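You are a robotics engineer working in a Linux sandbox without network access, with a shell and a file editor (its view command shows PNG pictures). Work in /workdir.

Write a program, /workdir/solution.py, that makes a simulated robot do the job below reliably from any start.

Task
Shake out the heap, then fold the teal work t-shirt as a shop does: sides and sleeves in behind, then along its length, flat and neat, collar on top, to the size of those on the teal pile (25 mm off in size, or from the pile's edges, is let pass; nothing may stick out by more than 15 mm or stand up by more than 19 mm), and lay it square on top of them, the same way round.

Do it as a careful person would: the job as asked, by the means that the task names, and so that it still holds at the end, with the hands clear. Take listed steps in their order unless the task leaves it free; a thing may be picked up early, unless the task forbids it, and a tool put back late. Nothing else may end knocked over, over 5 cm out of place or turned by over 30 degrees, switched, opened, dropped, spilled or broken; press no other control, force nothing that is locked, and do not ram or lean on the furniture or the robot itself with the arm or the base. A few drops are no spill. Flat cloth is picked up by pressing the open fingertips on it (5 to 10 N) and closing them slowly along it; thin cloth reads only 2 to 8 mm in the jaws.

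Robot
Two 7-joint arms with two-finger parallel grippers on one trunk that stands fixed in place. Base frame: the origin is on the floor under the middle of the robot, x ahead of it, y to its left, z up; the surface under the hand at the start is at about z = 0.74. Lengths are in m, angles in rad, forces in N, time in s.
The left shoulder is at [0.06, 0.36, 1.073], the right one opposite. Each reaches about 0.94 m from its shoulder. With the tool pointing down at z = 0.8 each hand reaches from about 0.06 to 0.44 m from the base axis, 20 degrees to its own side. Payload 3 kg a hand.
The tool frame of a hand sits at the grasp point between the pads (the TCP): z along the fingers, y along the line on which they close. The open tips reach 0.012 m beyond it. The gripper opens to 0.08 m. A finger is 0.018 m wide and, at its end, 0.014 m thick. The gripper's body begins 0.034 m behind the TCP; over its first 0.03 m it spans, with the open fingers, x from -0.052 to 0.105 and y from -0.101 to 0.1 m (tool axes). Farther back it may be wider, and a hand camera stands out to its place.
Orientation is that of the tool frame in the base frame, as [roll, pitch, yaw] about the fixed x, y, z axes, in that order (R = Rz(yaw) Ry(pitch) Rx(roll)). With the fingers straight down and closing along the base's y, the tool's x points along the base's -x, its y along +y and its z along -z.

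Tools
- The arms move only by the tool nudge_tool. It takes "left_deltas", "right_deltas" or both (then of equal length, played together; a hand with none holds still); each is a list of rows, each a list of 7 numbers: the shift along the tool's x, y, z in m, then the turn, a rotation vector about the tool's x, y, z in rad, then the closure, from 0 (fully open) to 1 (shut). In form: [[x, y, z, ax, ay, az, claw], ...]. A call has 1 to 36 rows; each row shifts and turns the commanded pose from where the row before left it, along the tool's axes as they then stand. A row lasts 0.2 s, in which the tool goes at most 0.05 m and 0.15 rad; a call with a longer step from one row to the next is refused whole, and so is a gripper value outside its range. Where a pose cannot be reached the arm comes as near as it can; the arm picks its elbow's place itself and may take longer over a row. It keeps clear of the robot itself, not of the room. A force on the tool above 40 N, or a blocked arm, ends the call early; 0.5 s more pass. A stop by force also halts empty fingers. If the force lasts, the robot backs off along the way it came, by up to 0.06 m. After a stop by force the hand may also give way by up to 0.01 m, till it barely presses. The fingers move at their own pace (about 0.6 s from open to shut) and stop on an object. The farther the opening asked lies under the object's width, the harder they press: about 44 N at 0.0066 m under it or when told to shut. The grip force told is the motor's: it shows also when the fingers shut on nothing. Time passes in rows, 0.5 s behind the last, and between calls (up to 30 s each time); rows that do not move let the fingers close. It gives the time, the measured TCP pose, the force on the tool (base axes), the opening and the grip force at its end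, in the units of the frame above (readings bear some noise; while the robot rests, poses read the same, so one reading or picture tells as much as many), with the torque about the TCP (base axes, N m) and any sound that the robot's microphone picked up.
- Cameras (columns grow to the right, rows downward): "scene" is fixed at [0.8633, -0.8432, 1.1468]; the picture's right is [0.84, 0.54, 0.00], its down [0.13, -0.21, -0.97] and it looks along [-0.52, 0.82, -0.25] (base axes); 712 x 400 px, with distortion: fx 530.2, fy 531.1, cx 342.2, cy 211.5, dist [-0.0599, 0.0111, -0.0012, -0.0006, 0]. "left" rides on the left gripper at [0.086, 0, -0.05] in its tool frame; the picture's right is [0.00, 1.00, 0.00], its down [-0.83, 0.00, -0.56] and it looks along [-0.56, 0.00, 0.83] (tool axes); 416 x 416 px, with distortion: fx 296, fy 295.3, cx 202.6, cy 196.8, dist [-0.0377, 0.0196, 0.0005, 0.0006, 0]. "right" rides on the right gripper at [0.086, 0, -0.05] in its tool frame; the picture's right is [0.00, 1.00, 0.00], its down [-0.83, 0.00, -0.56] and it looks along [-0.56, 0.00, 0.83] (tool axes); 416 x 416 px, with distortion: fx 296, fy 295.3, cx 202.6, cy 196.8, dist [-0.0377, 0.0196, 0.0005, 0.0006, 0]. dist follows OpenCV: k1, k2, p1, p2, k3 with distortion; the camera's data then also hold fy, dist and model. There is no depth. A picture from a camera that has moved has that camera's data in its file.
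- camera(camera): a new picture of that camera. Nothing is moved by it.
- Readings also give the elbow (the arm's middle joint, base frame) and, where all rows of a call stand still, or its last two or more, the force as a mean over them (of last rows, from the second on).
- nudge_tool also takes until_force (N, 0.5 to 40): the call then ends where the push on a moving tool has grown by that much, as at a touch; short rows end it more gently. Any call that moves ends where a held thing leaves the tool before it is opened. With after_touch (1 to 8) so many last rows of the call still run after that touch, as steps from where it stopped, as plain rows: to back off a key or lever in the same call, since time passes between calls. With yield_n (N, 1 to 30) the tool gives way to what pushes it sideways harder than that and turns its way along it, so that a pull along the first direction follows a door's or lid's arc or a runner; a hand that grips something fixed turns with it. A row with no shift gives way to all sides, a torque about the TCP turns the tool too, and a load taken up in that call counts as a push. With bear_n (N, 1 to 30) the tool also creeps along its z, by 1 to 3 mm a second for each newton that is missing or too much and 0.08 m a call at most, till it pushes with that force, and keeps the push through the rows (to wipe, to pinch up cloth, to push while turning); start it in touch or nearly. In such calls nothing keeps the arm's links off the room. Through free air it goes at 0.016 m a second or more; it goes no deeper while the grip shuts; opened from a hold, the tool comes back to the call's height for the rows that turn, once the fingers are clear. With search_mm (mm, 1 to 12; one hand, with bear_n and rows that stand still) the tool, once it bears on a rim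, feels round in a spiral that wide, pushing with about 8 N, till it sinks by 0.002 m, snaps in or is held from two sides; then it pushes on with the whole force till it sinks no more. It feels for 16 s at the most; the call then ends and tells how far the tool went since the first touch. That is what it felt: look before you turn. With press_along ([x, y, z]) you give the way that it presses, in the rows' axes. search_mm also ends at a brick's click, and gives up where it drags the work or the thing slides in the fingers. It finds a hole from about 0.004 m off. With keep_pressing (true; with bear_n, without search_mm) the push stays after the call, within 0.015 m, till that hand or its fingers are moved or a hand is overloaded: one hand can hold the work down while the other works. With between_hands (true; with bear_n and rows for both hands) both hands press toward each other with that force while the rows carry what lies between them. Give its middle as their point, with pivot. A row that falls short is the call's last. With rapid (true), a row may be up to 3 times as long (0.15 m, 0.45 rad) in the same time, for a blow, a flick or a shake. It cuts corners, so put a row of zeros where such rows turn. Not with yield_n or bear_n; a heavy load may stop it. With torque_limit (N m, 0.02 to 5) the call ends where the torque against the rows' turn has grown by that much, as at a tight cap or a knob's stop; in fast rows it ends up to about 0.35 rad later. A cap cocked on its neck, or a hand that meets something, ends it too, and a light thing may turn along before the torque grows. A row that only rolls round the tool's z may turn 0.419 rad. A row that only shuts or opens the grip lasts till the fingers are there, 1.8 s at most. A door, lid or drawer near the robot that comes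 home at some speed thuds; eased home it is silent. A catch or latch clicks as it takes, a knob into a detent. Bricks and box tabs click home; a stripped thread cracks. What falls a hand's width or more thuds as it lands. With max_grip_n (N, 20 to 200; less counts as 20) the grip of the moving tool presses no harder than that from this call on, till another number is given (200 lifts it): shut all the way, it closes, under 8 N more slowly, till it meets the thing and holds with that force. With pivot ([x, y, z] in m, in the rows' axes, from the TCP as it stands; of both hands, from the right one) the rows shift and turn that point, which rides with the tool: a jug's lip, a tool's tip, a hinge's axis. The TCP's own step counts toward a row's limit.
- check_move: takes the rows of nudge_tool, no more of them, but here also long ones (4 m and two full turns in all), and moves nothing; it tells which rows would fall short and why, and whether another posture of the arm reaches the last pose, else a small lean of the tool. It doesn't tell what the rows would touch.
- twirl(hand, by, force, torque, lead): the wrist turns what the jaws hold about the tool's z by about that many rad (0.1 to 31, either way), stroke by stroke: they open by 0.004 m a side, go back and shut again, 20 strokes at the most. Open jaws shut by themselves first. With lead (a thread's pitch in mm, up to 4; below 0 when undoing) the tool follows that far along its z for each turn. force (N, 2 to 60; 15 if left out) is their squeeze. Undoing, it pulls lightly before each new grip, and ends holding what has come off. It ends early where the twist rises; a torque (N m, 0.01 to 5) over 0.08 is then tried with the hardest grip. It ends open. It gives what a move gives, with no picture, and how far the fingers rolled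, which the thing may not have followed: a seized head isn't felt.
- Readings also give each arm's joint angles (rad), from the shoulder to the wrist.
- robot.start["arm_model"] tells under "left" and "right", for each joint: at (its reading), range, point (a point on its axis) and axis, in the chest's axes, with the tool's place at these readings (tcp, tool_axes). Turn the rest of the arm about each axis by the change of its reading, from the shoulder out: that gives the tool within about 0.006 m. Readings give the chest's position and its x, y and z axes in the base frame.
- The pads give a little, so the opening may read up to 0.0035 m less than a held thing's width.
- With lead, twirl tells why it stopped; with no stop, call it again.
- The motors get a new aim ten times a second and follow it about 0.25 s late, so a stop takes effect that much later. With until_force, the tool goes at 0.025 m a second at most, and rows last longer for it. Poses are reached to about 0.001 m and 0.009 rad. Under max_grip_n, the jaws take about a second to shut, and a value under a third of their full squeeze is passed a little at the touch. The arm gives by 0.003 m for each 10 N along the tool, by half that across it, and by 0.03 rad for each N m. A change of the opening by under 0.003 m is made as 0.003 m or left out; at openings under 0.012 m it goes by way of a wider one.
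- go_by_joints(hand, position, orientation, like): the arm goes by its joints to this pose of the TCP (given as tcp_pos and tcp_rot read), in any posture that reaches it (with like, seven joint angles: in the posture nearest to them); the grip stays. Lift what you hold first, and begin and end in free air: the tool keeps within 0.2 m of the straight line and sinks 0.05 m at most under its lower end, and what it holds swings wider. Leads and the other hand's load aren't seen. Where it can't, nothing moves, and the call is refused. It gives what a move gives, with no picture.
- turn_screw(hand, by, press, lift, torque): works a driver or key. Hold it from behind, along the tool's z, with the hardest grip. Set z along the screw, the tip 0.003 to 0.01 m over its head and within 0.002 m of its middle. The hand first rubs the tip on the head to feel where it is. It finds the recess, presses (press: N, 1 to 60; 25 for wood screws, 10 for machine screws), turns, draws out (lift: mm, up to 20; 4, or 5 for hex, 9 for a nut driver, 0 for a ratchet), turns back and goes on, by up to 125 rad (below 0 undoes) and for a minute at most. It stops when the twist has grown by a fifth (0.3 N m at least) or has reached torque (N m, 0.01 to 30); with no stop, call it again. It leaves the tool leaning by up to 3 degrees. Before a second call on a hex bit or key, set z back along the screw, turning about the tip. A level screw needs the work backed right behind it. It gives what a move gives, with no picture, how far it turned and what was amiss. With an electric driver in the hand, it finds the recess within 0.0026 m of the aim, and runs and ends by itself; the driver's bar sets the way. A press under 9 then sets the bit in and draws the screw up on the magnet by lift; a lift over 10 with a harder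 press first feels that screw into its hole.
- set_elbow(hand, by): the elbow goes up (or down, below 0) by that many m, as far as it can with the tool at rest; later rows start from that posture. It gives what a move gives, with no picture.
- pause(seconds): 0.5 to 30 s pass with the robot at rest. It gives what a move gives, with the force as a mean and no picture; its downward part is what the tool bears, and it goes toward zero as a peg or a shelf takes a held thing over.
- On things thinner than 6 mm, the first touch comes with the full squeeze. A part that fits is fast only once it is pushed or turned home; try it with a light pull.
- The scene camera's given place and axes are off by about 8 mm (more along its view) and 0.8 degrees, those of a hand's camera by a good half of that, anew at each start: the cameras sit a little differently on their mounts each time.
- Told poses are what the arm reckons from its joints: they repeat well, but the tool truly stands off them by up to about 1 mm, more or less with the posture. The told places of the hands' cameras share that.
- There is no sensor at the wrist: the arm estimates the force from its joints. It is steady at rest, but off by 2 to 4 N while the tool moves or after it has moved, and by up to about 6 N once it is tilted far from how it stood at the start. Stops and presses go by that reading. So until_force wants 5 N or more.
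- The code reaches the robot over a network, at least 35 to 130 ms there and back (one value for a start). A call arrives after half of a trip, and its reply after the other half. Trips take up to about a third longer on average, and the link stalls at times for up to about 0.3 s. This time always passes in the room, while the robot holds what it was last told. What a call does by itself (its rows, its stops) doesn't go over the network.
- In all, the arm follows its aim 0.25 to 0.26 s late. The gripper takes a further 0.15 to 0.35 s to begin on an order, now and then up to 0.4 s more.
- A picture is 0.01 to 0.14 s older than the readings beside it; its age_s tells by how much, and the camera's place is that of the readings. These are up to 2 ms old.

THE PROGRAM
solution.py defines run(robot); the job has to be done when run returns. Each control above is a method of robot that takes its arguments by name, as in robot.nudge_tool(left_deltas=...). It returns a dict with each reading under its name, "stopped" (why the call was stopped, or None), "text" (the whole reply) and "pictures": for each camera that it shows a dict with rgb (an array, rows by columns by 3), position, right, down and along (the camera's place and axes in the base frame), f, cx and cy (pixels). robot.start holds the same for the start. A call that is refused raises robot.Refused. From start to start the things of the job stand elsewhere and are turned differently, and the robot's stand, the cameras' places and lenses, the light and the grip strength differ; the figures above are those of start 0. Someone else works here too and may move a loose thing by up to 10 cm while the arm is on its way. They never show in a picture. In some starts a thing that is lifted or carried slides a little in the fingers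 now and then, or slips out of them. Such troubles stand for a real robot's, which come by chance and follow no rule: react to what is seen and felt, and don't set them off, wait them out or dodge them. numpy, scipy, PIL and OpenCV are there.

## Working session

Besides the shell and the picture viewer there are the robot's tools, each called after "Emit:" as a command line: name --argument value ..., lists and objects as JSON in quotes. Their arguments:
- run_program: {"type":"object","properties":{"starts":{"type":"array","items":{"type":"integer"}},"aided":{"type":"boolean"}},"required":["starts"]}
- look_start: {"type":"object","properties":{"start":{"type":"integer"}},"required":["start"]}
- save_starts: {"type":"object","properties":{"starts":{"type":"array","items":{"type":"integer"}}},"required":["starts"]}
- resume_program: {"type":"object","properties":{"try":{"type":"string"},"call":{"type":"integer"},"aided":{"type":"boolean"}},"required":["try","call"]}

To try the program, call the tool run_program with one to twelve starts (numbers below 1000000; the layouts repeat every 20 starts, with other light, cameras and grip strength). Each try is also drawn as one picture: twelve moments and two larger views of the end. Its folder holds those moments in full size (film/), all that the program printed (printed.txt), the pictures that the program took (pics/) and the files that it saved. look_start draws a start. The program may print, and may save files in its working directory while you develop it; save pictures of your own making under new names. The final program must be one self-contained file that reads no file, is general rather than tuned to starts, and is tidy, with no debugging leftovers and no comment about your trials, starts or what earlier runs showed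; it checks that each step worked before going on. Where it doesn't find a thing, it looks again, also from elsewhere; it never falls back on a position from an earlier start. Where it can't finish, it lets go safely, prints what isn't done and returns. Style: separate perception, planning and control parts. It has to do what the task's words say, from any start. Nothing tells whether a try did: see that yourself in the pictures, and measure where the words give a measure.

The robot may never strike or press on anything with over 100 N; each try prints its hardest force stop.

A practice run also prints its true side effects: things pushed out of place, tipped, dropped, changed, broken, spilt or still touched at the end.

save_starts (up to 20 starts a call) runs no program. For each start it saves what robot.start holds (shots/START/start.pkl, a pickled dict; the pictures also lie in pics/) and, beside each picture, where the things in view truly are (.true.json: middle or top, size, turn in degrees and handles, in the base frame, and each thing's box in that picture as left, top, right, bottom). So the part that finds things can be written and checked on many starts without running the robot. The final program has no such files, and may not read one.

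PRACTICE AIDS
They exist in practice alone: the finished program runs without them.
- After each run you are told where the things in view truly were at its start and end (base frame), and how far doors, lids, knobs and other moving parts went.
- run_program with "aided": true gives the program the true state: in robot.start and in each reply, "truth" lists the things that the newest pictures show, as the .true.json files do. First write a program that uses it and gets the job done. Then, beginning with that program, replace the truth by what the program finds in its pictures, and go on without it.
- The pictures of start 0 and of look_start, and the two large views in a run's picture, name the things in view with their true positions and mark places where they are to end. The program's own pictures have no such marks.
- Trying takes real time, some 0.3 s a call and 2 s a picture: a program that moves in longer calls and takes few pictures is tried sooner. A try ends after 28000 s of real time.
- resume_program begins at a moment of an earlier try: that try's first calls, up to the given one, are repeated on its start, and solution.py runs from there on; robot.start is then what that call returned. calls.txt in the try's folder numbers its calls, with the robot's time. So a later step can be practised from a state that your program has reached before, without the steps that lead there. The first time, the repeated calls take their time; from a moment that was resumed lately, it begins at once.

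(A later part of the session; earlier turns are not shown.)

View /workdir/dev/v.png

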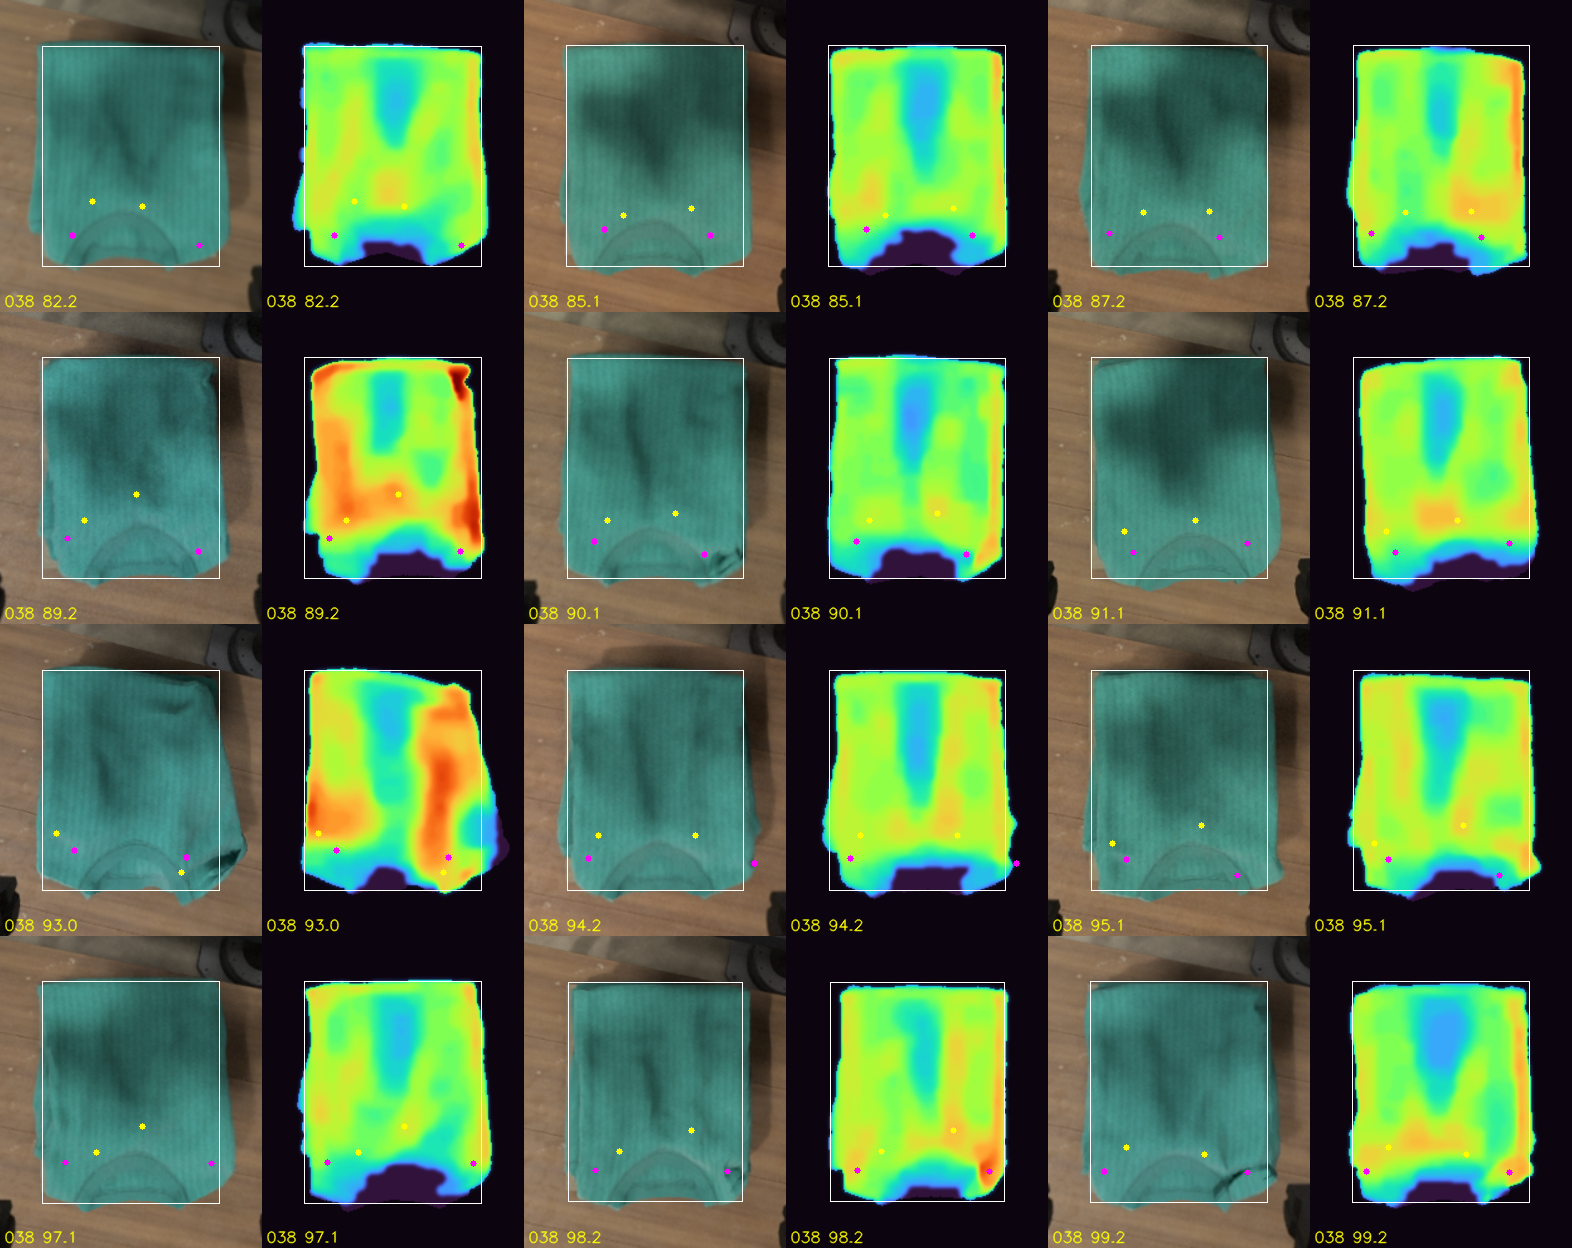

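```bash
cd /workdir; for s in 89 93; do echo == $s; sed -n '/\* packet/,/FAULTS/p' runs/038_start$s/log.txt | cut -c1-250; done; echo; sed -n '/clear_board/,$p' runs/038_start89/log.txt | grep -v "camera\|look_at\|l p=" | cut -c1-200 | head -70
```

```text
== 89
  * packet [ 0.579 -0.124] 9.694 0.367 0.273 {left: 0.082, right: -0.077}
#116 pinch<turn_onto_pile t=291.1 real=2185  
    l p=[ 0.552 -0.043  0.764] F=[-0.1, 0.5, 3.5] w=0.0398 q=[0.1, 0.8, 0.6, 2.0, 0.9, 0.0, -1.8] 
    r p=[ 0.578 -0.2    0.764] F=[1.0, 0.7, 4.2] w=0.04 q=[-0.1, 0.6, 0.4, 2.2, -0.5, 0.4, -1.1]
#117 touch_down<pinch t=292.5 real=2206  
    l p=[ 0.553 -0.043  0.763] F=[-0.9, 2.3, 6.0] w=0.0398 q=[0.1, 0.8, 0.6, 2.0, 0.9, 0.0, -1.8] 
    r p=[ 0.578 -0.2    0.761] F=[0.4, -1.1, 6.3] w=0.04 q=[-0.1, 0.6, 0.4, 2.2, -0.5, 0.4, -1.1]
#118 pinch<turn_onto_pile t=293.9 real=2229  
    l p=[ 0.553 -0.045  0.763] F=[-1.1, 0.3, 8.4] w=0.0058 q=[0.1, 0.9, 0.6, 2.0, 0.9, 0.0, -1.8] 
    r p=[ 0.578 -0.199  0.762] F=[-0.3, -1.0, 6.2] w=0.0059 q=[-0.1, 0.6, 0.4, 2.2, -0.5, 0.4, -1.1]
#119 carry<turn_onto_pile t=300.9 real=2341  
    l p=[ 0.69  -0.33   1.185] F=[-2.5, 2.0, 3.0] w=0.0047 q=[0.9, 1.2, -0.4, 0.5, -0.7, 0.4, -0.3] 
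    r p=[ 0.722 -0.49   1.184] F=[-0.2, 0.9, 3.9] w=0.0055 q=[1.6, -0.8, -1.5, 2.2, 0.6, -0.3, -3.0]
#120 carry<turn_onto_pile t=306.6 real=2451  
    l p=[ 0.313 -0.407  0.824] F=[0.9, 0.7, 2.5] w=0.0043 q=[1.1, 1.0, 0.2, 1.5, -0.1, 0.1, -0.1] 
    r p=[ 0.346 -0.564  0.822] F=[1.9, 0.1, 4.0] w=0.0052 q=[1.7, -0.1, -2.4, 2.9, -0.2, 0.2, -2.2]
#121 let_go<turn_onto_pile t=309.6 real=2483  
    l p=[ 0.313 -0.407  0.923] F=[0.4, 1.3, -0.3] w=0.0497 q=[1.0, 0.8, 0.3, 1.5, -0.4, 0.2, 0.1] 
    r p=[ 0.346 -0.565  0.922] F=[0.2, -0.1, 1.4] w=0.0499 q=[1.9, 0.4, -2.4, 2.8, 0.4, 0.7, -2.7]
#122 look_at_pile<inspect t=311.0 real=2485  
    l p=[ 0.316 -0.388  0.936] F=[-1.3, 0.0, -0.4] w=0.0497 q=[0.9, 0.7, 0.3, 1.6, -0.3, 0.3, 0.1] 
    r p=[ 0.361 -0.552  0.94 ] F=[0.0, -3.0, 1.8] w=0.0529 q=[1.9, 0.4, -2.4, 2.8, 0.4, 0.7, -2.5]
    NOTE left hand out of reach, approached as far as the arm can: row 1 (row 1: the arm would meet the other arm; short by 0.023 m and 0.035 rad)
#123 look_at_pile<inspect t=311.8 real=2485  
    l p=[ 0.316 -0.385  0.936] F=[-0.4, -0.1, 0.2] w=0.0497 q=[0.9, 0.7, 0.3, 1.6, -0.3, 0.3, 0.1] 
    r p=[ 0.378 -0.539  0.957] F=[0.1, -2.6, 1.9] w=0.0529 q=[1.9, 0.5, -2.4, 2.7, 0.3, 0.8, -2.3]
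    NOTE left hand out of reach, approached as far as the arm can: row 1 (row 1: the arm would meet the other arm; short by 0.047 m and 0.105 rad)
#124 look_at_pile<inspect t=313.2 real=2486  
    l p=[ 0.317 -0.384  0.938] F=[-0.4, 0.8, 0.4] w=0.0497 q=[0.9, 0.7, 0.3, 1.6, -0.3, 0.3, 0.1] 
    r p=[ 0.393 -0.525  0.974] F=[1.3, -1.5, 0.7] w=0.0569 q=[1.9, 0.5, -2.3, 2.7, 0.3, 0.9, -2.1]
    NOTE left hand out of reach, approached as far as the arm can: row 1 (row 1: the arm would meet the other arm; short by 0.048 m and 0.14 rad)
#125 look_at_pile<inspect t=314.5 real=2488  
    l p=[ 0.318 -0.374  0.944] F=[-0.4, 0.9, 1.2] w=0.0497 q=[0.9, 0.7, 0.4, 1.7, -0.3, 0.3, 0.1] 
    r p=[ 0.409 -0.512  0.991] F=[1.0, -2.1, -0.3] w=0.0599 q=[1.9, 0.5, -2.3, 2.6, 0.2, 1.0, -1.8]
    NOTE left hand out of reach, approached as far as the arm can: row 1 (row 1: the arm would meet the other arm; short by 0.039 m and 0.122 rad)
#126 look_at_pile<inspect t=317.1 real=2490  
    l p=[ 0.383 -0.001  1.185] F=[-0.8, -0.5, 0.6] w=0.0497 q=[0.5, -0.3, 0.3, 2.0, 0.1, 1.3, 0.1] 
    r p=[ 0.553 -0.391  1.147] F=[0.3, -1.9, 1.9] w=0.0779 q=[1.1, 0.6, -1.3, 1.5, 0.1, 2.0, -0.6]
  * SHORT left 0.121 [ 0.4    0.1    1.25  -0.653  0.    -0.     0.375]
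  * TROUBLE the left hand did not get to its place
  * FAULTS [the shirt does not lie folded on the pile]
== 93
  * packet [ 0.575 -0.127] 11.104 0.364 0.281 {left: 0.085, right: -0.080}
#113 pinch<turn_onto_pile t=281.3 real=2218  
    l p=[ 0.549 -0.047  0.764] F=[-0.9, -0.8, 6.4] w=0.0396 q=[0.1, 0.9, 0.7, 2.0, 0.9, -0.0, -1.8] 
    r p=[ 0.58  -0.209  0.763] F=[-0.1, -0.1, 1.7] w=0.04 q=[0.0, 0.6, 0.2, 2.2, -0.3, 0.4, -1.2]
#114 touch_down<pinch t=282.6 real=2235  
    l p=[ 0.549 -0.047  0.764] F=[-1.5, 0.3, 7.3] w=0.0396 q=[0.1, 0.9, 0.7, 2.0, 0.9, -0.0, -1.8] 
    r p=[ 0.58  -0.209  0.761] F=[-1.4, 0.1, 5.4] w=0.04 q=[0.0, 0.6, 0.2, 2.2, -0.3, 0.4, -1.2]
#115 pinch<turn_onto_pile t=284.2 real=2257  
    l p=[ 0.55  -0.048  0.764] F=[0.1, -2.4, 7.3] w=0.0041 q=[0.1, 0.9, 0.7, 2.0, 0.9, -0.0, -1.8] 
    r p=[ 0.58  -0.209  0.761] F=[-0.7, 0.8, 6.6] w=0.0067 q=[0.0, 0.6, 0.2, 2.2, -0.3, 0.4, -1.2]
#116 carry<turn_onto_pile t=290.2 real=2359  
    l p=[ 0.688 -0.33   1.18 ] F=[0.0, 0.3, 0.1] w=0.0033 q=[0.9, 1.1, -0.3, 0.5, -0.8, 0.4, -0.2] 
    r p=[ 0.728 -0.494  1.179] F=[1.6, 2.1, -0.3] w=0.0059 q=[0.8, 0.1, -1.1, 2.0, 2.0, 0.6, -3.6]
#117 carry<turn_onto_pile t=295.5 real=2452  
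    l p=[ 0.317 -0.422  0.822] F=[-0.4, -1.7, 2.4] w=0.003 q=[1.1, 1.0, 0.2, 1.4, -0.3, 0.1, 0.1] 
    r p=[ 0.354 -0.589  0.824] F=[1.9, 2.7, 1.8] w=0.0056 q=[0.8, 0.4, -1.2, 2.7, 1.0, 0.4, -3.2]
#118 let_go<turn_onto_pile t=297.9 real=2479  
    l p=[ 0.316 -0.423  0.921] F=[0.0, -1.3, 0.2] w=0.0503 q=[1.1, 0.8, 0.2, 1.5, -0.3, 0.3, 0.1] 
    r p=[ 0.355 -0.589  0.925] F=[-0.5, -0.1, -3.0] w=0.0503 q=[1.4, 0.6, -1.9, 2.7, 0.8, 0.8, -3.0]
#119 look_at_pile<inspect t=299.9 real=2481  
    l p=[ 0.317 -0.42   0.923] F=[-0.7, -0.3, 1.9] w=0.0503 q=[1.1, 0.8, 0.2, 1.5, -0.3, 0.3, 0.1] 
    r p=[ 0.37  -0.574  0.941] F=[-0.6, -0.1, -1.1] w=0.0533 q=[1.4, 0.7, -1.9, 2.7, 0.8, 0.9, -2.9]
    NOTE left hand out of reach, approached as far as the arm can: row 1 (row 1: the arm would meet the other arm; short by 0.045 m and 0.07 rad)
#120 look_at_pile<inspect t=300.6 real=2482  
    l p=[ 0.316 -0.421  0.923] F=[-0.6, -0.4, 2.5] w=0.0503 q=[1.1, 0.8, 0.2, 1.5, -0.3, 0.3, 0.1] 
    r p=[ 0.386 -0.561  0.959] F=[0.8, 0.1, -2.8] w=0.0533 q=[1.4, 0.8, -1.9, 2.6, 0.7, 1.0, -2.6]
    NOTE left hand out of reach, approached as far as the arm can: row 1 (row 1: the arm would meet the other arm; short by 0.05 m and 0.122 rad)
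#121 look_at_pile<inspect t=301.9 real=2483  
    l p=[ 0.318 -0.411  0.929] F=[-0.1, -0.9, 2.4] w=0.0503 q=[1.1, 0.8, 0.2, 1.5, -0.2, 0.3, 0.1] 
    r p=[ 0.39  -0.556  0.964] F=[-0.3, -0.3, -1.9] w=0.0573 q=[1.4, 0.8, -1.9, 2.6, 0.7, 1.0, -2.6]
    NOTE left hand out of reach, approached as far as the arm can: row 1 (row 1: the arm would meet the other arm; short by 0.039 m and 0.122 rad)
    NOTE right hand out of reach, approached as far as the arm can: row 1 (row 1: the arm would meet the other arm; short by 0.019 m and 0.087 rad)
#122 look_at_pile<inspect t=304.1 real=2485  
    l p=[ 0.334 -0.312  0.991] F=[0.2, -0.5, 0.3] w=0.0503 q=[0.6, 0.6, 0.7, 1.7, -0.5, 0.6, 0.4] 
    r p=[ 0.446 -0.501  1.028] F=[-0.9, 0.3, -1.0] w=0.0644 q=[1.6, 0.7, -1.9, 2.4, 0.4, 1.3, -1.8]
    NOTE left hand out of reach, approached as far as the arm can: row 3 (row 3: the arm would meet the other arm; short by 0.033 m and 0.052 rad)
#123 look_at_pile<inspect t=305.3 real=2486  
    l p=[ 0.335 -0.308  0.994] F=[0.2, -0.7, 1.1] w=0.0503 q=[0.6, 0.6, 0.7, 1.7, -0.5, 0.6, 0.4] 
    r p=[ 0.461 -0.488  1.044] F=[-0.5, 0.8, -2.2] w=0.0673 q=[1.5, 0.7, -1.9, 2.3, 0.4, 1.4, -1.7]
    NOTE left hand out of reach, approached as far as the arm can: row 1 (row 1: the arm would meet the other arm; short by 0.044 m and 0.105 rad)
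#124 look_at_pile<inspect t=306.4 real=2487  
    l p=[ 0.335 -0.298  0.999] F=[0.3, -0.9, 1.9] w=0.0503 q=[0.6, 0.5, 0.7, 1.8, -0.5, 0.7, 0.4] 
    r p=[ 0.476 -0.474  1.061] F=[-2.3, 0.3, -1.0] w=0.0673 q=[1.5, 0.7, -1.8, 2.2, 0.3, 1.4, -1.4]
    NOTE left hand out of reach, approached as far as the arm can: row 1 (row 1: the arm would meet the other arm; short by 0.039 m and 0.122 rad)
#125 look_at_pile<inspect t=308.0 real=2490  
    l p=[ 0.338 -0.279  1.011] F=[0.8, 0.5, 1.3] w=0.0503 q=[0.5, 0.5, 0.7, 1.8, -0.4, 0.7, 0.4] 
    r p=[ 0.493 -0.459  1.078] F=[-1.1, 0.2, -0.5] w=0.071 q=[1.5, 0.6, -1.8, 2.1, 0.2, 1.5, -1.2]
    NOTE left hand out of reach, approached as far as the arm can: row 1 (row 1: the arm would meet the other arm; short by 0.027 m and 0.087 rad)
#126 look_at_pile<inspect t=309.2 real=2491  
    l p=[ 0.341 -0.259  1.024] F=[-0.2, -1.3, 1.4] w=0.0503 q=[0.4, 0.4, 0.8, 1.8, -0.4, 0.8, 0.4] 
    r p=[ 0.508 -0.445  1.095] F=[-0.2, 0.7, -3.2] w=0.0744 q=[1.4, 0.6, -1.7, 2.0, 0.1, 1.6, -1.0]
    NOTE left hand out of reach, approached as far as the arm can: row 1 (row 1: the arm would meet the other arm; short by 0.027 m and 0.087 rad)
#127 look_at_pile<inspect t=310.3 real=2492  
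    l p=[ 0.343 -0.25   1.029] F=[0.7, -0.6, 1.9] w=0.0503 q=[0.4, 0.4, 0.8, 1.8, -0.3, 0.8, 0.5] 
    r p=[ 0.523 -0.43   1.113] F=[-0.3, 0.0, -2.2] w=0.0744 q=[1.3, 0.5, -1.5, 1.9, 0.1, 1.7, -0.9]
    NOTE left hand out of reach, approached as far as the arm can: row 1 (row 1: the arm would meet the other arm; short by 0.039 m and 0.122 rad)
#128 look_at_pile<inspect t=312.0 real=2495  
    l p=[ 0.344 -0.241  1.035] F=[0.5, -0.5, 1.2] w=0.0503 q=[0.4, 0.4, 0.8, 1.8, -0.3, 0.9, 0.5] 
    r p=[ 0.538 -0.416  1.129] F=[-0.6, 0.4, -1.5] w=0.0773 q=[1.1, 0.4, -1.3, 1.7, -0.0, 1.8, -0.6]
    NOTE left hand out of reach, approached as far as the arm can: row 1 (row 1: the arm would meet the other arm; short by 0.039 m and 0.122 rad)
#129 look_at_pile<inspect t=314.3 real=2497  
    l p=[ 0.35  -0.201  1.061] F=[1.0, 0.5, 1.8] w=0.0503 q=[0.0, 0.5, 1.3, 1.8, -0.6, 1.1, 0.7] 
    r p=[ 0.553 -0.4    1.147] F=[-0.6, 1.1, -2.8] w=0.0799 q=[1.0, 0.5, -1.2, 1.6, -0.0, 2.0, -0.5]
  * SHORT left 0.359 [ 0.4    0.1    1.25  -0.653  0.    -0.     0.375]
  * TROUBLE the left hand did not get to its place
  * FAULTS [the shirt does not lie folded on the pile]

#138 pinch<clear_board t=335.5 real=2516  
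    r p=[ 0.451 -0.459  0.83 ] F=[0.3, -2.1, 2.5] w=0.0499 q=[-0.2, 0.1, -0.0, 2.7, 0.0, 0.3, 0.0]
#139 touch_down<pinch t=336.9 real=2528  
    r p=[ 0.45  -0.459  0.826] F=[1.5, -1.4, 2.5] w=0.0499 q=[-0.2, 0.1, -0.0, 2.7, 0.0, 0.3, 0.0]
#140 touch_down<pinch t=338.4 real=2543  
    r p=[ 0.451 -0.459  0.821] F=[1.1, -0.2, 2.2] w=0.0499 q=[-0.2, 0.1, -0.0, 2.7, 0.0, 0.3, 0.0]
#141 touch_down<pinch t=339.8 real=2561  
    r p=[ 0.45  -0.459  0.816] F=[1.2, -0.1, 1.2] w=0.0499 q=[-0.2, 0.2, -0.0, 2.7, 0.0, 0.3, 0.0]
#142 touch_down<pinch t=341.3 real=2579  
    r p=[ 0.45  -0.458  0.812] F=[1.0, -0.7, 3.2] w=0.0499 q=[-0.2, 0.2, -0.0, 2.7, 0.0, 0.3, 0.0]
#143 touch_down<pinch t=342.7 real=2598  
    r p=[ 0.45  -0.459  0.809] F=[0.9, -0.3, 4.6] w=0.0499 q=[-0.2, 0.2, 0.0, 2.7, 0.0, 0.3, -0.0]
  * TROUBLE the right hand does not find the table
#144 let_go<put_down t=345.3 real=2619  
    r p=[ 0.45  -0.458  0.958] F=[0.7, -0.6, 1.1] w=0.0499 q=[-0.2, -0.3, -0.0, 2.7, -0.0, 0.7, 0.0]
    r p=[ 0.552 -0.392  1.147] F=[1.0, -2.2, 1.3] w=0.08 q=[-0.1, 0.2, 0.2, 1.5, -0.3, 2.0, -0.2]
    r p=[ 0.572 -0.49   1.137] F=[0.8, -0.6, 0.7] w=0.08 q=[-0.2, 0.4, 0.1, 1.3, -0.2, 2.1, -0.4]
    r p=[ 0.46  -0.547  1.143] F=[0.8, -0.1, 1.7] w=0.08 q=[-0.4, -0.1, -0.0, 1.9, -0.0, 1.7, -0.6]
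    r p=[ 0.426 -0.383  1.143] F=[1.3, 0.3, 1.9] w=0.08 q=[-0.3, -0.4, 0.3, 2.3, -0.2, 1.6, -0.2]
    r p=[ 0.427 -0.466  1.165] F=[1.8, -1.9, 1.6] w=0.08 q=[-0.3, -0.4, 0.1, 2.2, -0.1, 1.6, -0.4]
  * laid [120, 136, 144, 130, 124, 120] 0.086
#155 pinch<clear_board t=360.2 real=2638  
    r p=[ 0.485 -0.451  0.836] F=[0.9, -1.3, 4.0] w=0.05 q=[-0.3, 0.2, 0.1, 2.6, -0.0, 0.4, 0.0]
#156 touch_down<pinch t=361.7 real=2639  
    r p=[ 0.484 -0.451  0.834] F=[1.5, -2.9, 3.3] w=0.05 q=[-0.3, 0.2, 0.1, 2.6, -0.0, 0.4, 0.0]
#157 touch_down<pinch t=363.1 real=2642  
    r p=[ 0.484 -0.451  0.83 ] F=[1.4, -3.0, 3.4] w=0.05 q=[-0.3, 0.2, 0.1, 2.6, -0.0, 0.4, 0.0]
#158 touch_down<pinch t=364.6 real=2646  
    r p=[ 0.484 -0.451  0.827] F=[1.7, -2.1, 3.6] w=0.05 q=[-0.3, 0.2, 0.1, 2.6, -0.0, 0.3, 0.0]
#159 touch_down<pinch t=366.0 real=2657  
    r p=[ 0.484 -0.451  0.823] F=[1.7, -1.3, 3.1] w=0.05 q=[-0.3, 0.2, 0.1, 2.6, -0.1, 0.3, 0.0]
#160 touch_down<pinch t=367.4 real=2674  
    r p=[ 0.484 -0.451  0.82 ] F=[0.5, -1.3, 1.8] w=0.05 q=[-0.3, 0.2, 0.1, 2.6, -0.1, 0.3, 0.0]
  * TROUBLE the right hand does not find the table
#161 let_go<put_down t=370.6 real=2694  
    r p=[ 0.483 -0.451  0.97 ] F=[2.0, -1.2, 0.8] w=0.05 q=[-0.3, -0.2, 0.1, 2.6, 0.0, 0.8, -0.0]
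    r p=[ 0.552 -0.392  1.147] F=[-0.1, -0.6, 0.6] w=0.08 q=[-0.2, 0.3, 0.3, 1.5, -0.3, 2.0, -0.1]
    r p=[ 0.572 -0.489  1.136] F=[1.3, -1.4, 2.2] w=0.08 q=[-0.3, 0.4, 0.2, 1.3, -0.2, 2.1, -0.4]
    r p=[ 0.46  -0.547  1.144] F=[2.6, -1.6, 2.2] w=0.08 q=[-0.5, -0.1, 0.1, 1.9, -0.0, 1.7, -0.6]
    r p=[ 0.427 -0.382  1.142] F=[0.5, -2.3, 0.7] w=0.08 q=[-0.3, -0.4, 0.4, 2.3, -0.2, 1.6, -0.2]
    r p=[ 0.426 -0.468  1.164] F=[1.5, -2.1, 1.9] w=0.08 q=[-0.4, -0.4, 0.2, 2.2, -0.1, 1.6, -0.5]
  * laid [120, 136, 144, 132, 124, 120] 0.086
#172 pinch<clear_board t=383.8 real=2713  
    r p=[ 0.433 -0.467  0.824] F=[1.3, -0.8, 3.6] w=0.05 q=[-0.4, 0.1, 0.2, 2.8, -0.1, 0.3, 0.1]
#173 touch_down<pinch t=385.2 real=2730  
    r p=[ 0.433 -0.467  0.82 ] F=[0.5, -2.0, 3.0] w=0.05 q=[-0.4, 0.1, 0.1, 2.8, -0.1, 0.3, 0.1]
#174 touch_down<pinch t=386.7 real=2746  
    r p=[ 0.433 -0.467  0.816] F=[1.1, -1.8, 3.1] w=0.05 q=[-0.4, 0.1, 0.1, 2.8, -0.1, 0.3, 0.1]
#175 touch_down<pinch t=388.1 real=2764  
    r p=[ 0.433 -0.467  0.813] F=[1.4, -0.8, 4.1] w=0.05 q=[-0.4, 0.1, 0.1, 2.8, -0.1, 0.2, 0.1]
#176 touch_down<pinch t=389.6 real=2782  
    r p=[ 0.433 -0.467  0.811] F=[0.9, 0.3, 4.6] w=0.05 q=[-0.4, 0.2, 0.1, 2.8, -0.1, 0.2, 0.1]
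#177 touch_down<pinch t=391.0 real=2800  
    r p=[ 0.433 -0.467  0.81 ] F=[0.9, 0.3, 6.0] w=0.05 q=[-0.4, 0.2, 0.1, 2.7, -0.1, 0.2, 0.1]
#178 pinch<clear_board t=396.6 real=2860  
    r p=[ 0.434 -0.467  0.807] F=[1.5, -2.0, 6.6] w=0.0038 q=[-0.4, 0.2, 0.1, 2.8, -0.1, 0.2, 0.1]
#179 set_aside<clear_board t=402.7 real=2908  
    r p=[ 0.564 -0.462  1.496] F=[0.8, -3.2, 0.4] w=0.0037 q=[-0.4, -0.1, 0.2, 1.2, 0.0, 1.7, -0.0]
  * SHORT right 0.007 [ 0.56  -0.467  1.5   -0.211  0.41  -0.088  1.   ]
#180 set_aside<clear_board t=409.7 real=2960  
    r p=[0.555 0.033 0.822] F=[1.0, -1.6, 4.1] w=0.0037 q=[0.2, 0.7, 0.5, 1.9, -0.5, 0.7, 0.3]
#181 let_go<set_aside t=412.6 real=2983  
    r p=[0.556 0.033 1.021] F=[2.5, -1.5, 1.8] w=0.0503 q=[0.1, 0.3, 0.6, 1.8, -0.2, 1.0, 0.1]
    r p=[ 0.551 -0.392  1.146] F=[2.2, -2.3, 1.8] w=0.08 q=[-0.3, 0.3, 0.4, 1.5, -0.3, 2.1, -0.1]
    r p=[ 0.571 -0.49   1.137] F=[2.0, -1.9, 1.8] w=0.08 q=[-0.4, 0.4, 0.3, 1.3, -0.2, 2.1, -0.3]
    r p=[ 0.461 -0.547  1.143] F=[2.0, -1.3, 2.3] w=0.08 q=[-0.6, -0.1, 0.2, 1.9, -0.0, 1.7, -0.6]
    r p=[ 0.427 -0.383  1.143] F=[0.8, -1.6, 2.2] w=0.08 q=[-0.5, -0.4, 0.5, 2.3, -0.1, 1.6, -0.2]
    r p=[ 0.426 -0.468  1.164] F=[1.4, -1.8, 1.5] w=0.08 q=[-0.5, -0.4, 0.3, 2.2, -0.1, 1.6, -0.5]
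  * laid [0, 0, 0, 0, 0, 0] 0.000
#192 survey<clear_board t=429.1 real=3005  
```

```bash
cd /workdir; for s in 95 99 85; do echo == $s; sed -n '/FAULTS/,$p' runs/038_start$s/log.txt | grep -v "l p=" | cut -c1-200 | head -60; done
```

```text
== 95
  * FAULTS []
  * push [ 0.48  -0.441] 11.127 [ 0.468 -0.715] -1.201 [[[ 0.481 -0.578], -9.679], [[ 0.468 -0.715], -1.201]]
#194 push_board<return_board t=443.6 real=3180  
    r p=[ 0.539 -0.227  1.   ] F=[-0.6, -0.4, -1.7] w=0.0799 q=[0.1, 0.1, 0.4, 2.2, -0.9, 1.4, -0.8]
#195 push_board<return_board t=445.3 real=3181  
    r p=[ 0.539 -0.226  0.77 ] F=[1.0, 0.3, -0.8] w=0.0799 q=[0.2, 0.6, 0.3, 2.1, -1.1, 1.2, -0.4]
#196 touch_down<push_board t=446.7 real=3183  
    r p=[ 0.539 -0.233  0.764] F=[1.0, 2.2, -0.1] w=0.0799 q=[0.2, 0.6, 0.3, 2.1, -1.2, 1.1, -0.4]
#197 touch_down<push_board t=448.0 real=3184  
    r p=[ 0.541 -0.237  0.76 ] F=[2.0, 2.7, 0.3] w=0.0799 q=[0.2, 0.7, 0.3, 2.1, -1.2, 1.1, -0.4]
#198 touch_down<push_board t=449.4 real=3185  
    r p=[ 0.541 -0.241  0.756] F=[1.0, 1.6, 0.0] w=0.0799 q=[0.2, 0.7, 0.3, 2.1, -1.2, 1.1, -0.4]
#199 touch_down<push_board t=450.7 real=3186  
    r p=[ 0.542 -0.244  0.754] F=[-0.5, 5.0, 4.3] w=0.0799 q=[0.2, 0.7, 0.3, 2.1, -1.2, 1.1, -0.4]
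#200 touch_down<push_board t=452.1 real=3188  
    r p=[ 0.542 -0.244  0.754] F=[-0.3, 4.9, 4.3] w=0.0799 q=[0.2, 0.7, 0.3, 2.1, -1.2, 1.1, -0.4]
  * TROUBLE the right hand does not find the table
#201 let_go<put_down t=454.4 real=3191  
    r p=[ 0.541 -0.247  0.902] F=[1.6, 0.2, -0.9] w=0.05 q=[0.2, 0.3, 0.3, 2.2, -1.0, 1.2, -0.6]
#202 look_at_pile<return_board t=457.6 real=3192  
    r p=[ 0.472 -0.442  1.216] F=[1.5, -1.1, 0.7] w=0.0799 q=[-0.2, -0.1, 0.1, 1.8, -0.1, 1.9, -0.3]
    TRUE {'name': 'teal work t-shirt', 'centre': [0.478, -0.441, 0.8], 'corners': [[0.672, -0.531, 0.806], [0.591, -0.259, 0.809], [0.299, -0.333, 0.809], [0.341, -0.6, 0.809]], 'top_z': 0.821, 'own_c
    TRUE {'name': 'folded teal t-shirt', 'centre': [0.484, -0.443, 0.778], 'size': [0.286, 0.372, 0.02], 'yaw': -77.0, 'tilt': 0, 'foot_top_z': [0.769, 0.788]}
#203 camera right {'own_corners': [[0.611, -0.321, 0.794], [0.62, -0.499, 0.796], [0.6, -0.527, 0.799], [0.544, -0.393, 0.802]], 'neck': [0.647, -0.388, 0.79], 'top_z': 0.821, 'lies_open': 0.3}
  * push [ 0.477 -0.429] 11.502 [ 0.468 -0.715] -1.201 [[[ 0.481 -0.572], -8.741], [[ 0.468 -0.715], -1.201]]
#204 push_board<return_board t=460.8 real=3195  
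    r p=[ 0.524 -0.216  1.   ] F=[1.9, 0.0, -2.0] w=0.0799 q=[0.2, 0.1, 0.4, 2.2, -0.8, 1.4, -0.8]
#205 push_board<return_board t=462.6 real=3196  
    r p=[ 0.523 -0.216  0.769] F=[0.6, 0.9, -0.6] w=0.0799 q=[0.2, 0.6, 0.3, 2.1, -1.1, 1.2, -0.4]
#206 touch_down<push_board t=463.9 real=3197  
    r p=[ 0.525 -0.226  0.761] F=[0.3, 0.3, -1.8] w=0.0799 q=[0.2, 0.6, 0.3, 2.1, -1.2, 1.2, -0.4]
#207 touch_down<push_board t=465.3 real=3198  
    r p=[ 0.527 -0.234  0.754] F=[-1.5, 4.3, 4.5] w=0.0799 q=[0.2, 0.7, 0.3, 2.1, -1.2, 1.1, -0.4]
#208 touch_down<push_board t=466.6 real=3199  
    r p=[ 0.527 -0.234  0.754] F=[-1.5, 4.6, 4.6] w=0.0799 q=[0.2, 0.7, 0.3, 2.1, -1.2, 1.1, -0.4]
#209 touch_down<push_board t=468.0 real=3200  
    r p=[ 0.527 -0.234  0.754] F=[-1.7, 4.2, 4.5] w=0.0799 q=[0.2, 0.7, 0.3, 2.1, -1.2, 1.1, -0.4]
#210 touch_down<push_board t=469.3 real=3201  
    r p=[ 0.527 -0.234  0.754] F=[-1.6, 4.4, 4.5] w=0.0799 q=[0.2, 0.7, 0.3, 2.1, -1.2, 1.1, -0.4]
  * TROUBLE the right hand does not find the table
#211 let_go<put_down t=471.7 real=3203  
    r p=[ 0.528 -0.237  0.902] F=[1.4, 1.4, -0.8] w=0.05 q=[0.2, 0.3, 0.4, 2.3, -1.0, 1.2, -0.6]
#212 look_at_pile<return_board t=474.8 real=3205  
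    r p=[ 0.468 -0.428  1.217] F=[1.5, -0.4, 1.6] w=0.0799 q=[-0.2, -0.2, 0.1, 1.8, -0.1, 1.9, -0.3]
    TRUE {'name': 'teal work t-shirt', 'centre': [0.478, -0.441, 0.8], 'corners': [[0.672, -0.531, 0.806], [0.591, -0.259, 0.809], [0.299, -0.333, 0.809], [0.341, -0.6, 0.809]], 'top_z': 0.821, 'own_c
    TRUE {'name': 'folded teal t-shirt', 'centre': [0.484, -0.443, 0.778], 'size': [0.286, 0.372, 0.02], 'yaw': -77.0, 'tilt': 0, 'foot_top_z': [0.769, 0.788]}
#213 camera right {'own_corners': [[0.611, -0.321, 0.794], [0.62, -0.499, 0.796], [0.6, -0.527, 0.799], [0.544, -0.393, 0.802]], 'neck': [0.647, -0.388, 0.79], 'top_z': 0.821, 'lies_open': 0.3}
  * push [ 0.477 -0.429] 12.073 [ 0.468 -0.715] -1.201 [[[ 0.481 -0.572], -9.020], [[ 0.468 -0.715], -1.201]]
#214 push_board<return_board t=478.7 real=3208  
    r p=[ 0.527 -0.216  1.   ] F=[0.9, 1.7, 0.3] w=0.0799 q=[0.2, 0.1, 0.4, 2.2, -0.8, 1.3, -0.8]
#215 push_board<return_board t=481.2 real=3209  
    r p=[ 0.529 -0.215  0.77 ] F=[1.2, 2.1, -0.9] w=0.0799 q=[0.2, 0.6, 0.3, 2.1, -1.1, 1.2, -0.4]
#216 touch_down<push_board t=482.5 real=3210  
    r p=[ 0.529 -0.221  0.765] F=[0.5, 3.3, -1.4] w=0.0799 q=[0.2, 0.6, 0.3, 2.1, -1.2, 1.2, -0.4]
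#217 touch_down<push_board t=483.9 real=3211  
    r p=[ 0.531 -0.226  0.761] F=[-0.2, 2.5, -1.5] w=0.0799 q=[0.2, 0.7, 0.3, 2.1, -1.2, 1.2, -0.4]
#218 touch_down<push_board t=485.2 real=3212  
    r p=[ 0.532 -0.23   0.756] F=[-0.1, 2.1, -0.1] w=0.0799 q=[0.2, 0.7, 0.3, 2.1, -1.2, 1.2, -0.4]
#219 touch_down<push_board t=486.6 real=3213  
    r p=[ 0.533 -0.234  0.754] F=[-1.1, 3.9, 2.1] w=0.0799 q=[0.2, 0.7, 0.3, 2.1, -1.2, 1.1, -0.4]
== 99
  * FAULTS []
  * push [ 0.482 -0.449] 11.271 [ 0.488 -0.709] -6.383 [[[ 0.495 -0.579], 0.075], [[ 0.488 -0.709], -6.383]]
#170 push_board<return_board t=371.0 real=2931  
    r p=[ 0.485 -0.245  1.   ] F=[1.2, 2.9, -0.5] w=0.08 q=[0.1, -0.0, 0.5, 2.4, -0.8, 1.3, -0.8]
  * unwind right [0.052, -0.038, 0.506, 2.379, -0.810, 1.292, -0.773]
#171 unwind<push_board t=372.2 real=2932  
    r p=[ 0.485 -0.245  0.999] F=[1.3, 3.3, -0.5] w=0.08 q=[0.1, -0.0, 0.5, 2.4, -0.8, 1.3, -0.8]
#172 push_board<return_board t=374.0 real=2934  
    r p=[ 0.484 -0.245  0.77 ] F=[0.4, 2.5, -0.7] w=0.08 q=[0.1, 0.6, 0.4, 2.3, -1.2, 1.2, -0.3]
#173 touch_down<push_board t=375.3 real=2935  
    r p=[ 0.486 -0.251  0.765] F=[1.7, 2.4, -0.8] w=0.08 q=[0.1, 0.6, 0.4, 2.3, -1.2, 1.1, -0.3]
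#174 touch_down<push_board t=376.7 real=2937  
    r p=[ 0.487 -0.256  0.761] F=[1.2, 2.7, -0.8] w=0.08 q=[0.1, 0.6, 0.4, 2.3, -1.2, 1.1, -0.3]
#175 touch_down<push_board t=378.1 real=2938  
    r p=[ 0.488 -0.26   0.757] F=[1.1, 2.7, -0.4] w=0.08 q=[0.1, 0.6, 0.4, 2.3, -1.2, 1.1, -0.3]
#176 touch_down<push_board t=379.4 real=2940  
    r p=[ 0.488 -0.263  0.755] F=[-0.4, 4.9, 2.9] w=0.08 q=[0.1, 0.6, 0.3, 2.3, -1.2, 1.1, -0.3]
#177 touch_down<push_board t=380.8 real=2941  
    r p=[ 0.488 -0.263  0.755] F=[1.8, 5.1, 2.5] w=0.0799 q=[0.1, 0.6, 0.3, 2.3, -1.2, 1.1, -0.3]
  * TROUBLE the right hand does not find the table
#178 let_go<put_down t=383.2 real=2946  
    r p=[ 0.488 -0.265  0.903] F=[2.3, 1.6, -0.5] w=0.0499 q=[0.1, 0.2, 0.4, 2.4, -1.0, 1.2, -0.6]
#179 look_at_pile<return_board t=386.3 real=2948  
    r p=[ 0.475 -0.45   1.217] F=[0.7, 2.0, -0.9] w=0.0779 q=[-0.2, -0.1, 0.1, 1.8, -0.2, 1.9, -0.4]
    TRUE {'name': 'teal work t-shirt', 'centre': [0.478, -0.45, 0.799], 'corners': [[0.672, -0.54, 0.794], [0.581, -0.278, 0.812], [0.295, -0.349, 0.798], [0.354, -0.622, 0.805]], 'top_z': 0.824, 'own
    TRUE {'name': 'folded teal t-shirt', 'centre': [0.486, -0.45, 0.778], 'size': [0.286, 0.372, 0.02], 'yaw': -77.0, 'tilt': 0, 'foot_top_z': [0.769, 0.788]}
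#180 camera right {'own_corners': [[0.586, -0.317, 0.794], [0.63, -0.541, 0.804], [0.585, -0.514, 0.8], [0.571, -0.391, 0.797]], 'neck': [0.652, -0.42, 0.79], 'top_z': 0.824, 'lies_open': 0.3}
  * push [ 0.484 -0.46 ] 10.088 [ 0.488 -0.709] -6.383 [[[ 0.495 -0.584], -0.052], [[ 0.488 -0.709], -6.383]]
#181 push_board<return_board t=389.6 real=2952  
    r p=[ 0.489 -0.255  1.001] F=[1.6, 2.1, -0.8] w=0.0779 q=[0.1, -0.0, 0.5, 2.4, -0.8, 1.3, -0.8]
#182 push_board<return_board t=391.4 real=2956  
    r p=[ 0.487 -0.257  0.769] F=[1.8, 1.8, -0.2] w=0.0779 q=[0.1, 0.6, 0.4, 2.3, -1.2, 1.1, -0.3]
#183 touch_down<push_board t=392.8 real=2957  
    r p=[ 0.488 -0.262  0.766] F=[1.1, 3.1, -0.2] w=0.0779 q=[0.1, 0.6, 0.4, 2.3, -1.2, 1.1, -0.3]
#184 touch_down<push_board t=394.1 real=2958  
    r p=[ 0.488 -0.266  0.761] F=[1.0, 1.8, -0.6] w=0.0779 q=[0.1, 0.6, 0.4, 2.3, -1.2, 1.1, -0.3]
#185 touch_down<push_board t=395.5 real=2959  
    r p=[ 0.49  -0.273  0.755] F=[0.9, 2.0, -0.3] w=0.0779 q=[0.1, 0.6, 0.3, 2.3, -1.2, 1.1, -0.3]
#186 touch_down<push_board t=396.9 real=2961  
    r p=[ 0.49  -0.275  0.755] F=[-1.6, 3.8, 5.4] w=0.0778 q=[0.1, 0.6, 0.3, 2.3, -1.2, 1.1, -0.3]
#187 push_board<return_board t=397.6 real=2962  
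    r p=[ 0.49  -0.273  0.756] F=[0.7, 1.4, -0.8] w=0.0779 q=[0.1, 0.6, 0.3, 2.3, -1.2, 1.1, -0.3]
#188 push_board<return_board t=401.4 real=2989  
    r p=[ 0.534 -0.399  0.758] F=[1.6, 1.4, 0.1] w=0.0779 q=[-0.1, 0.6, 0.2, 2.2, -1.3, 1.0, -0.4]
#189 push_board<return_board t=402.2 real=2990  
    r p=[ 0.517 -0.4    0.758] F=[2.1, 2.0, -0.6] w=0.0779 q=[-0.0, 0.6, 0.2, 2.3, -1.3, 1.0, -0.3]
#190 push_board<return_board t=403.4 real=2995 stopped in row 3 (right hand): the force on the tool passed its limit at 40 N (the readings are from after the stop); the commanded pose is now the measu
    r p=[ 0.517 -0.414  0.757] F=[0.5, 3.4, -0.8] w=0.0779 q=[-0.1, 0.6, 0.2, 2.3, -1.3, 1.0, -0.3]
#191 push_board<return_board t=406.7 real=3019  
    r p=[ 0.531 -0.528  0.758] F=[0.9, 2.3, -1.5] w=0.0779 q=[-0.2, 0.6, 0.1, 2.2, -1.3, 0.9, -0.4]
#192 push_board<return_board t=408.5 real=3022  
    r p=[ 0.532 -0.519  1.   ] F=[0.7, 1.1, -1.3] w=0.0779 q=[-0.2, 0.0, 0.1, 2.3, -1.0, 1.1, -0.9]
#193 look_at_pile<return_board t=411.5 real=3024  
    r p=[ 0.479 -0.707  1.218] F=[0.2, 1.7, -0.3] w=0.0779 q=[-0.4, 0.3, -0.2, 1.3, -0.2, 2.0, -0.6]
    TRUE {'name': 'teal work t-shirt', 'centre': [0.483, -0.696, 0.799], 'corners': [[0.633, -0.563, 0.812], [0.34, -0.544, 0.798], [0.313, -0.822, 0.805], [0.641, -0.841, 0.794]], 'top_z': 0.824, 'ow
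    TRUE {'name': 'folded teal t-shirt', 'centre': [0.49, -0.698, 0.778], 'size': [0.286, 0.372, 0.02], 'yaw': -95.0, 'tilt': 0, 'foot_top_z': [0.769, 0.788]}
#194 camera right {'own_corners': [[0.626, -0.602, 0.794], [0.6, -0.829, 0.804], [0.565, -0.79, 0.8], [0.589, -0.669, 0.797]], 'neck': [0.658, -0.721, 0.79], 'top_z': 0.824, 'lies_open': 0.3}
  * returned [-3.474 14.328] 0.197
#195 finish<run t=413.8 real=3027  
    r p=[ 0.419 -0.4    1.199] F=[0.5, 1.3, 0.4] w=0.0779 q=[-0.3, -0.6, 0.1, 2.3, 0.1, 1.4, -0.1]
== 85
  * FAULTS []
  * push [ 0.475 -0.444] 13.952 [ 0.5   -0.654] 12.678 [[[ 0.488 -0.549], 0.412], [[ 0.5   -0.654], 12.678]]
#152 push_board<return_board t=369.8 real=2667  
    r p=[ 0.499 -0.233  0.999] F=[-1.4, -0.7, 0.0] w=0.0798 q=[0.1, 0.0, 0.4, 2.3, -0.8, 1.3, -0.8]
#153 push_board<return_board t=371.6 real=2669  
    r p=[ 0.499 -0.232  0.77 ] F=[-1.0, 0.0, 1.6] w=0.0798 q=[0.2, 0.6, 0.3, 2.2, -1.2, 1.1, -0.3]
#154 touch_down<push_board t=373.0 real=2671  
    r p=[ 0.5   -0.238  0.765] F=[-0.3, -0.8, 0.5] w=0.0798 q=[0.2, 0.6, 0.3, 2.2, -1.2, 1.1, -0.3]
#155 touch_down<push_board t=374.5 real=2673  
    r p=[ 0.502 -0.246  0.757] F=[-0.6, 0.1, 1.1] w=0.0798 q=[0.2, 0.6, 0.3, 2.2, -1.2, 1.1, -0.3]
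#156 touch_down<push_board t=375.9 real=2676  
    r p=[ 0.504 -0.249  0.755] F=[-1.7, 4.5, 6.6] w=0.0798 q=[0.2, 0.6, 0.3, 2.2, -1.2, 1.1, -0.3]
#157 push_board<return_board t=376.7 real=2676  
    r p=[ 0.503 -0.249  0.756] F=[-1.3, 0.0, 0.8] w=0.0798 q=[0.2, 0.6, 0.3, 2.2, -1.2, 1.1, -0.3]
#158 push_board<return_board t=380.6 real=2685  
    r p=[ 0.561 -0.364  0.758] F=[-0.1, -1.7, -0.5] w=0.0798 q=[0.0, 0.6, 0.2, 2.1, -1.2, 1.1, -0.4]
#159 push_board<return_board t=382.2 real=2687  
    r p=[ 0.422 -0.365  0.758] F=[0.8, -0.2, 0.1] w=0.0798 q=[0.1, 0.4, 0.2, 2.5, -1.2, 1.0, -0.2]
#160 push_board<return_board t=386.0 real=2712  
    r p=[ 0.396 -0.489  0.758] F=[-0.7, -0.8, 0.5] w=0.0798 q=[-0.1, 0.4, -0.0, 2.7, -1.8, 0.8, -0.1]
#161 push_board<return_board t=387.8 real=2713  
    r p=[ 0.395 -0.478  1.   ] F=[-0.7, 0.2, -1.3] w=0.0798 q=[-0.0, -0.6, -0.0, 2.9, -1.2, 0.9, -1.0]
#162 look_at_pile<return_board t=391.6 real=2716  
    r p=[ 0.493 -0.655  1.216] F=[0.4, 1.5, 1.5] w=0.0798 q=[-0.2, 0.1, -0.3, 1.5, -0.3, 1.9, -0.7]
    TRUE {'name': 'teal work t-shirt', 'centre': [0.496, -0.65, 0.799], 'corners': [[0.708, -0.72, 0.792], [0.611, -0.469, 0.794], [0.309, -0.553, 0.798], [0.377, -0.831, 0.804]], 'top_z': 0.821, 'own
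    TRUE {'name': 'folded teal t-shirt', 'centre': [0.509, -0.641, 0.778], 'size': [0.286, 0.372, 0.02], 'yaw': -76.0, 'tilt': 0, 'foot_top_z': [0.769, 0.788]}
#163 camera right {'own_corners': [[0.604, -0.529, 0.795], [0.638, -0.696, 0.797], [0.608, -0.672, 0.794], [0.571, -0.569, 0.793]], 'neck': [0.679, -0.617, 0.79], 'top_z': 0.821, 'lies_open': 0.3}
  * returned [0.301 3.983] 3.351
#164 finish<run t=394.6 real=2722  
    r p=[ 0.421 -0.4    1.2  ] F=[-1.5, -0.3, 0.7] w=0.0798 q=[-0.1, -0.6, -0.0, 2.3, -0.0, 1.4, 0.0]
```

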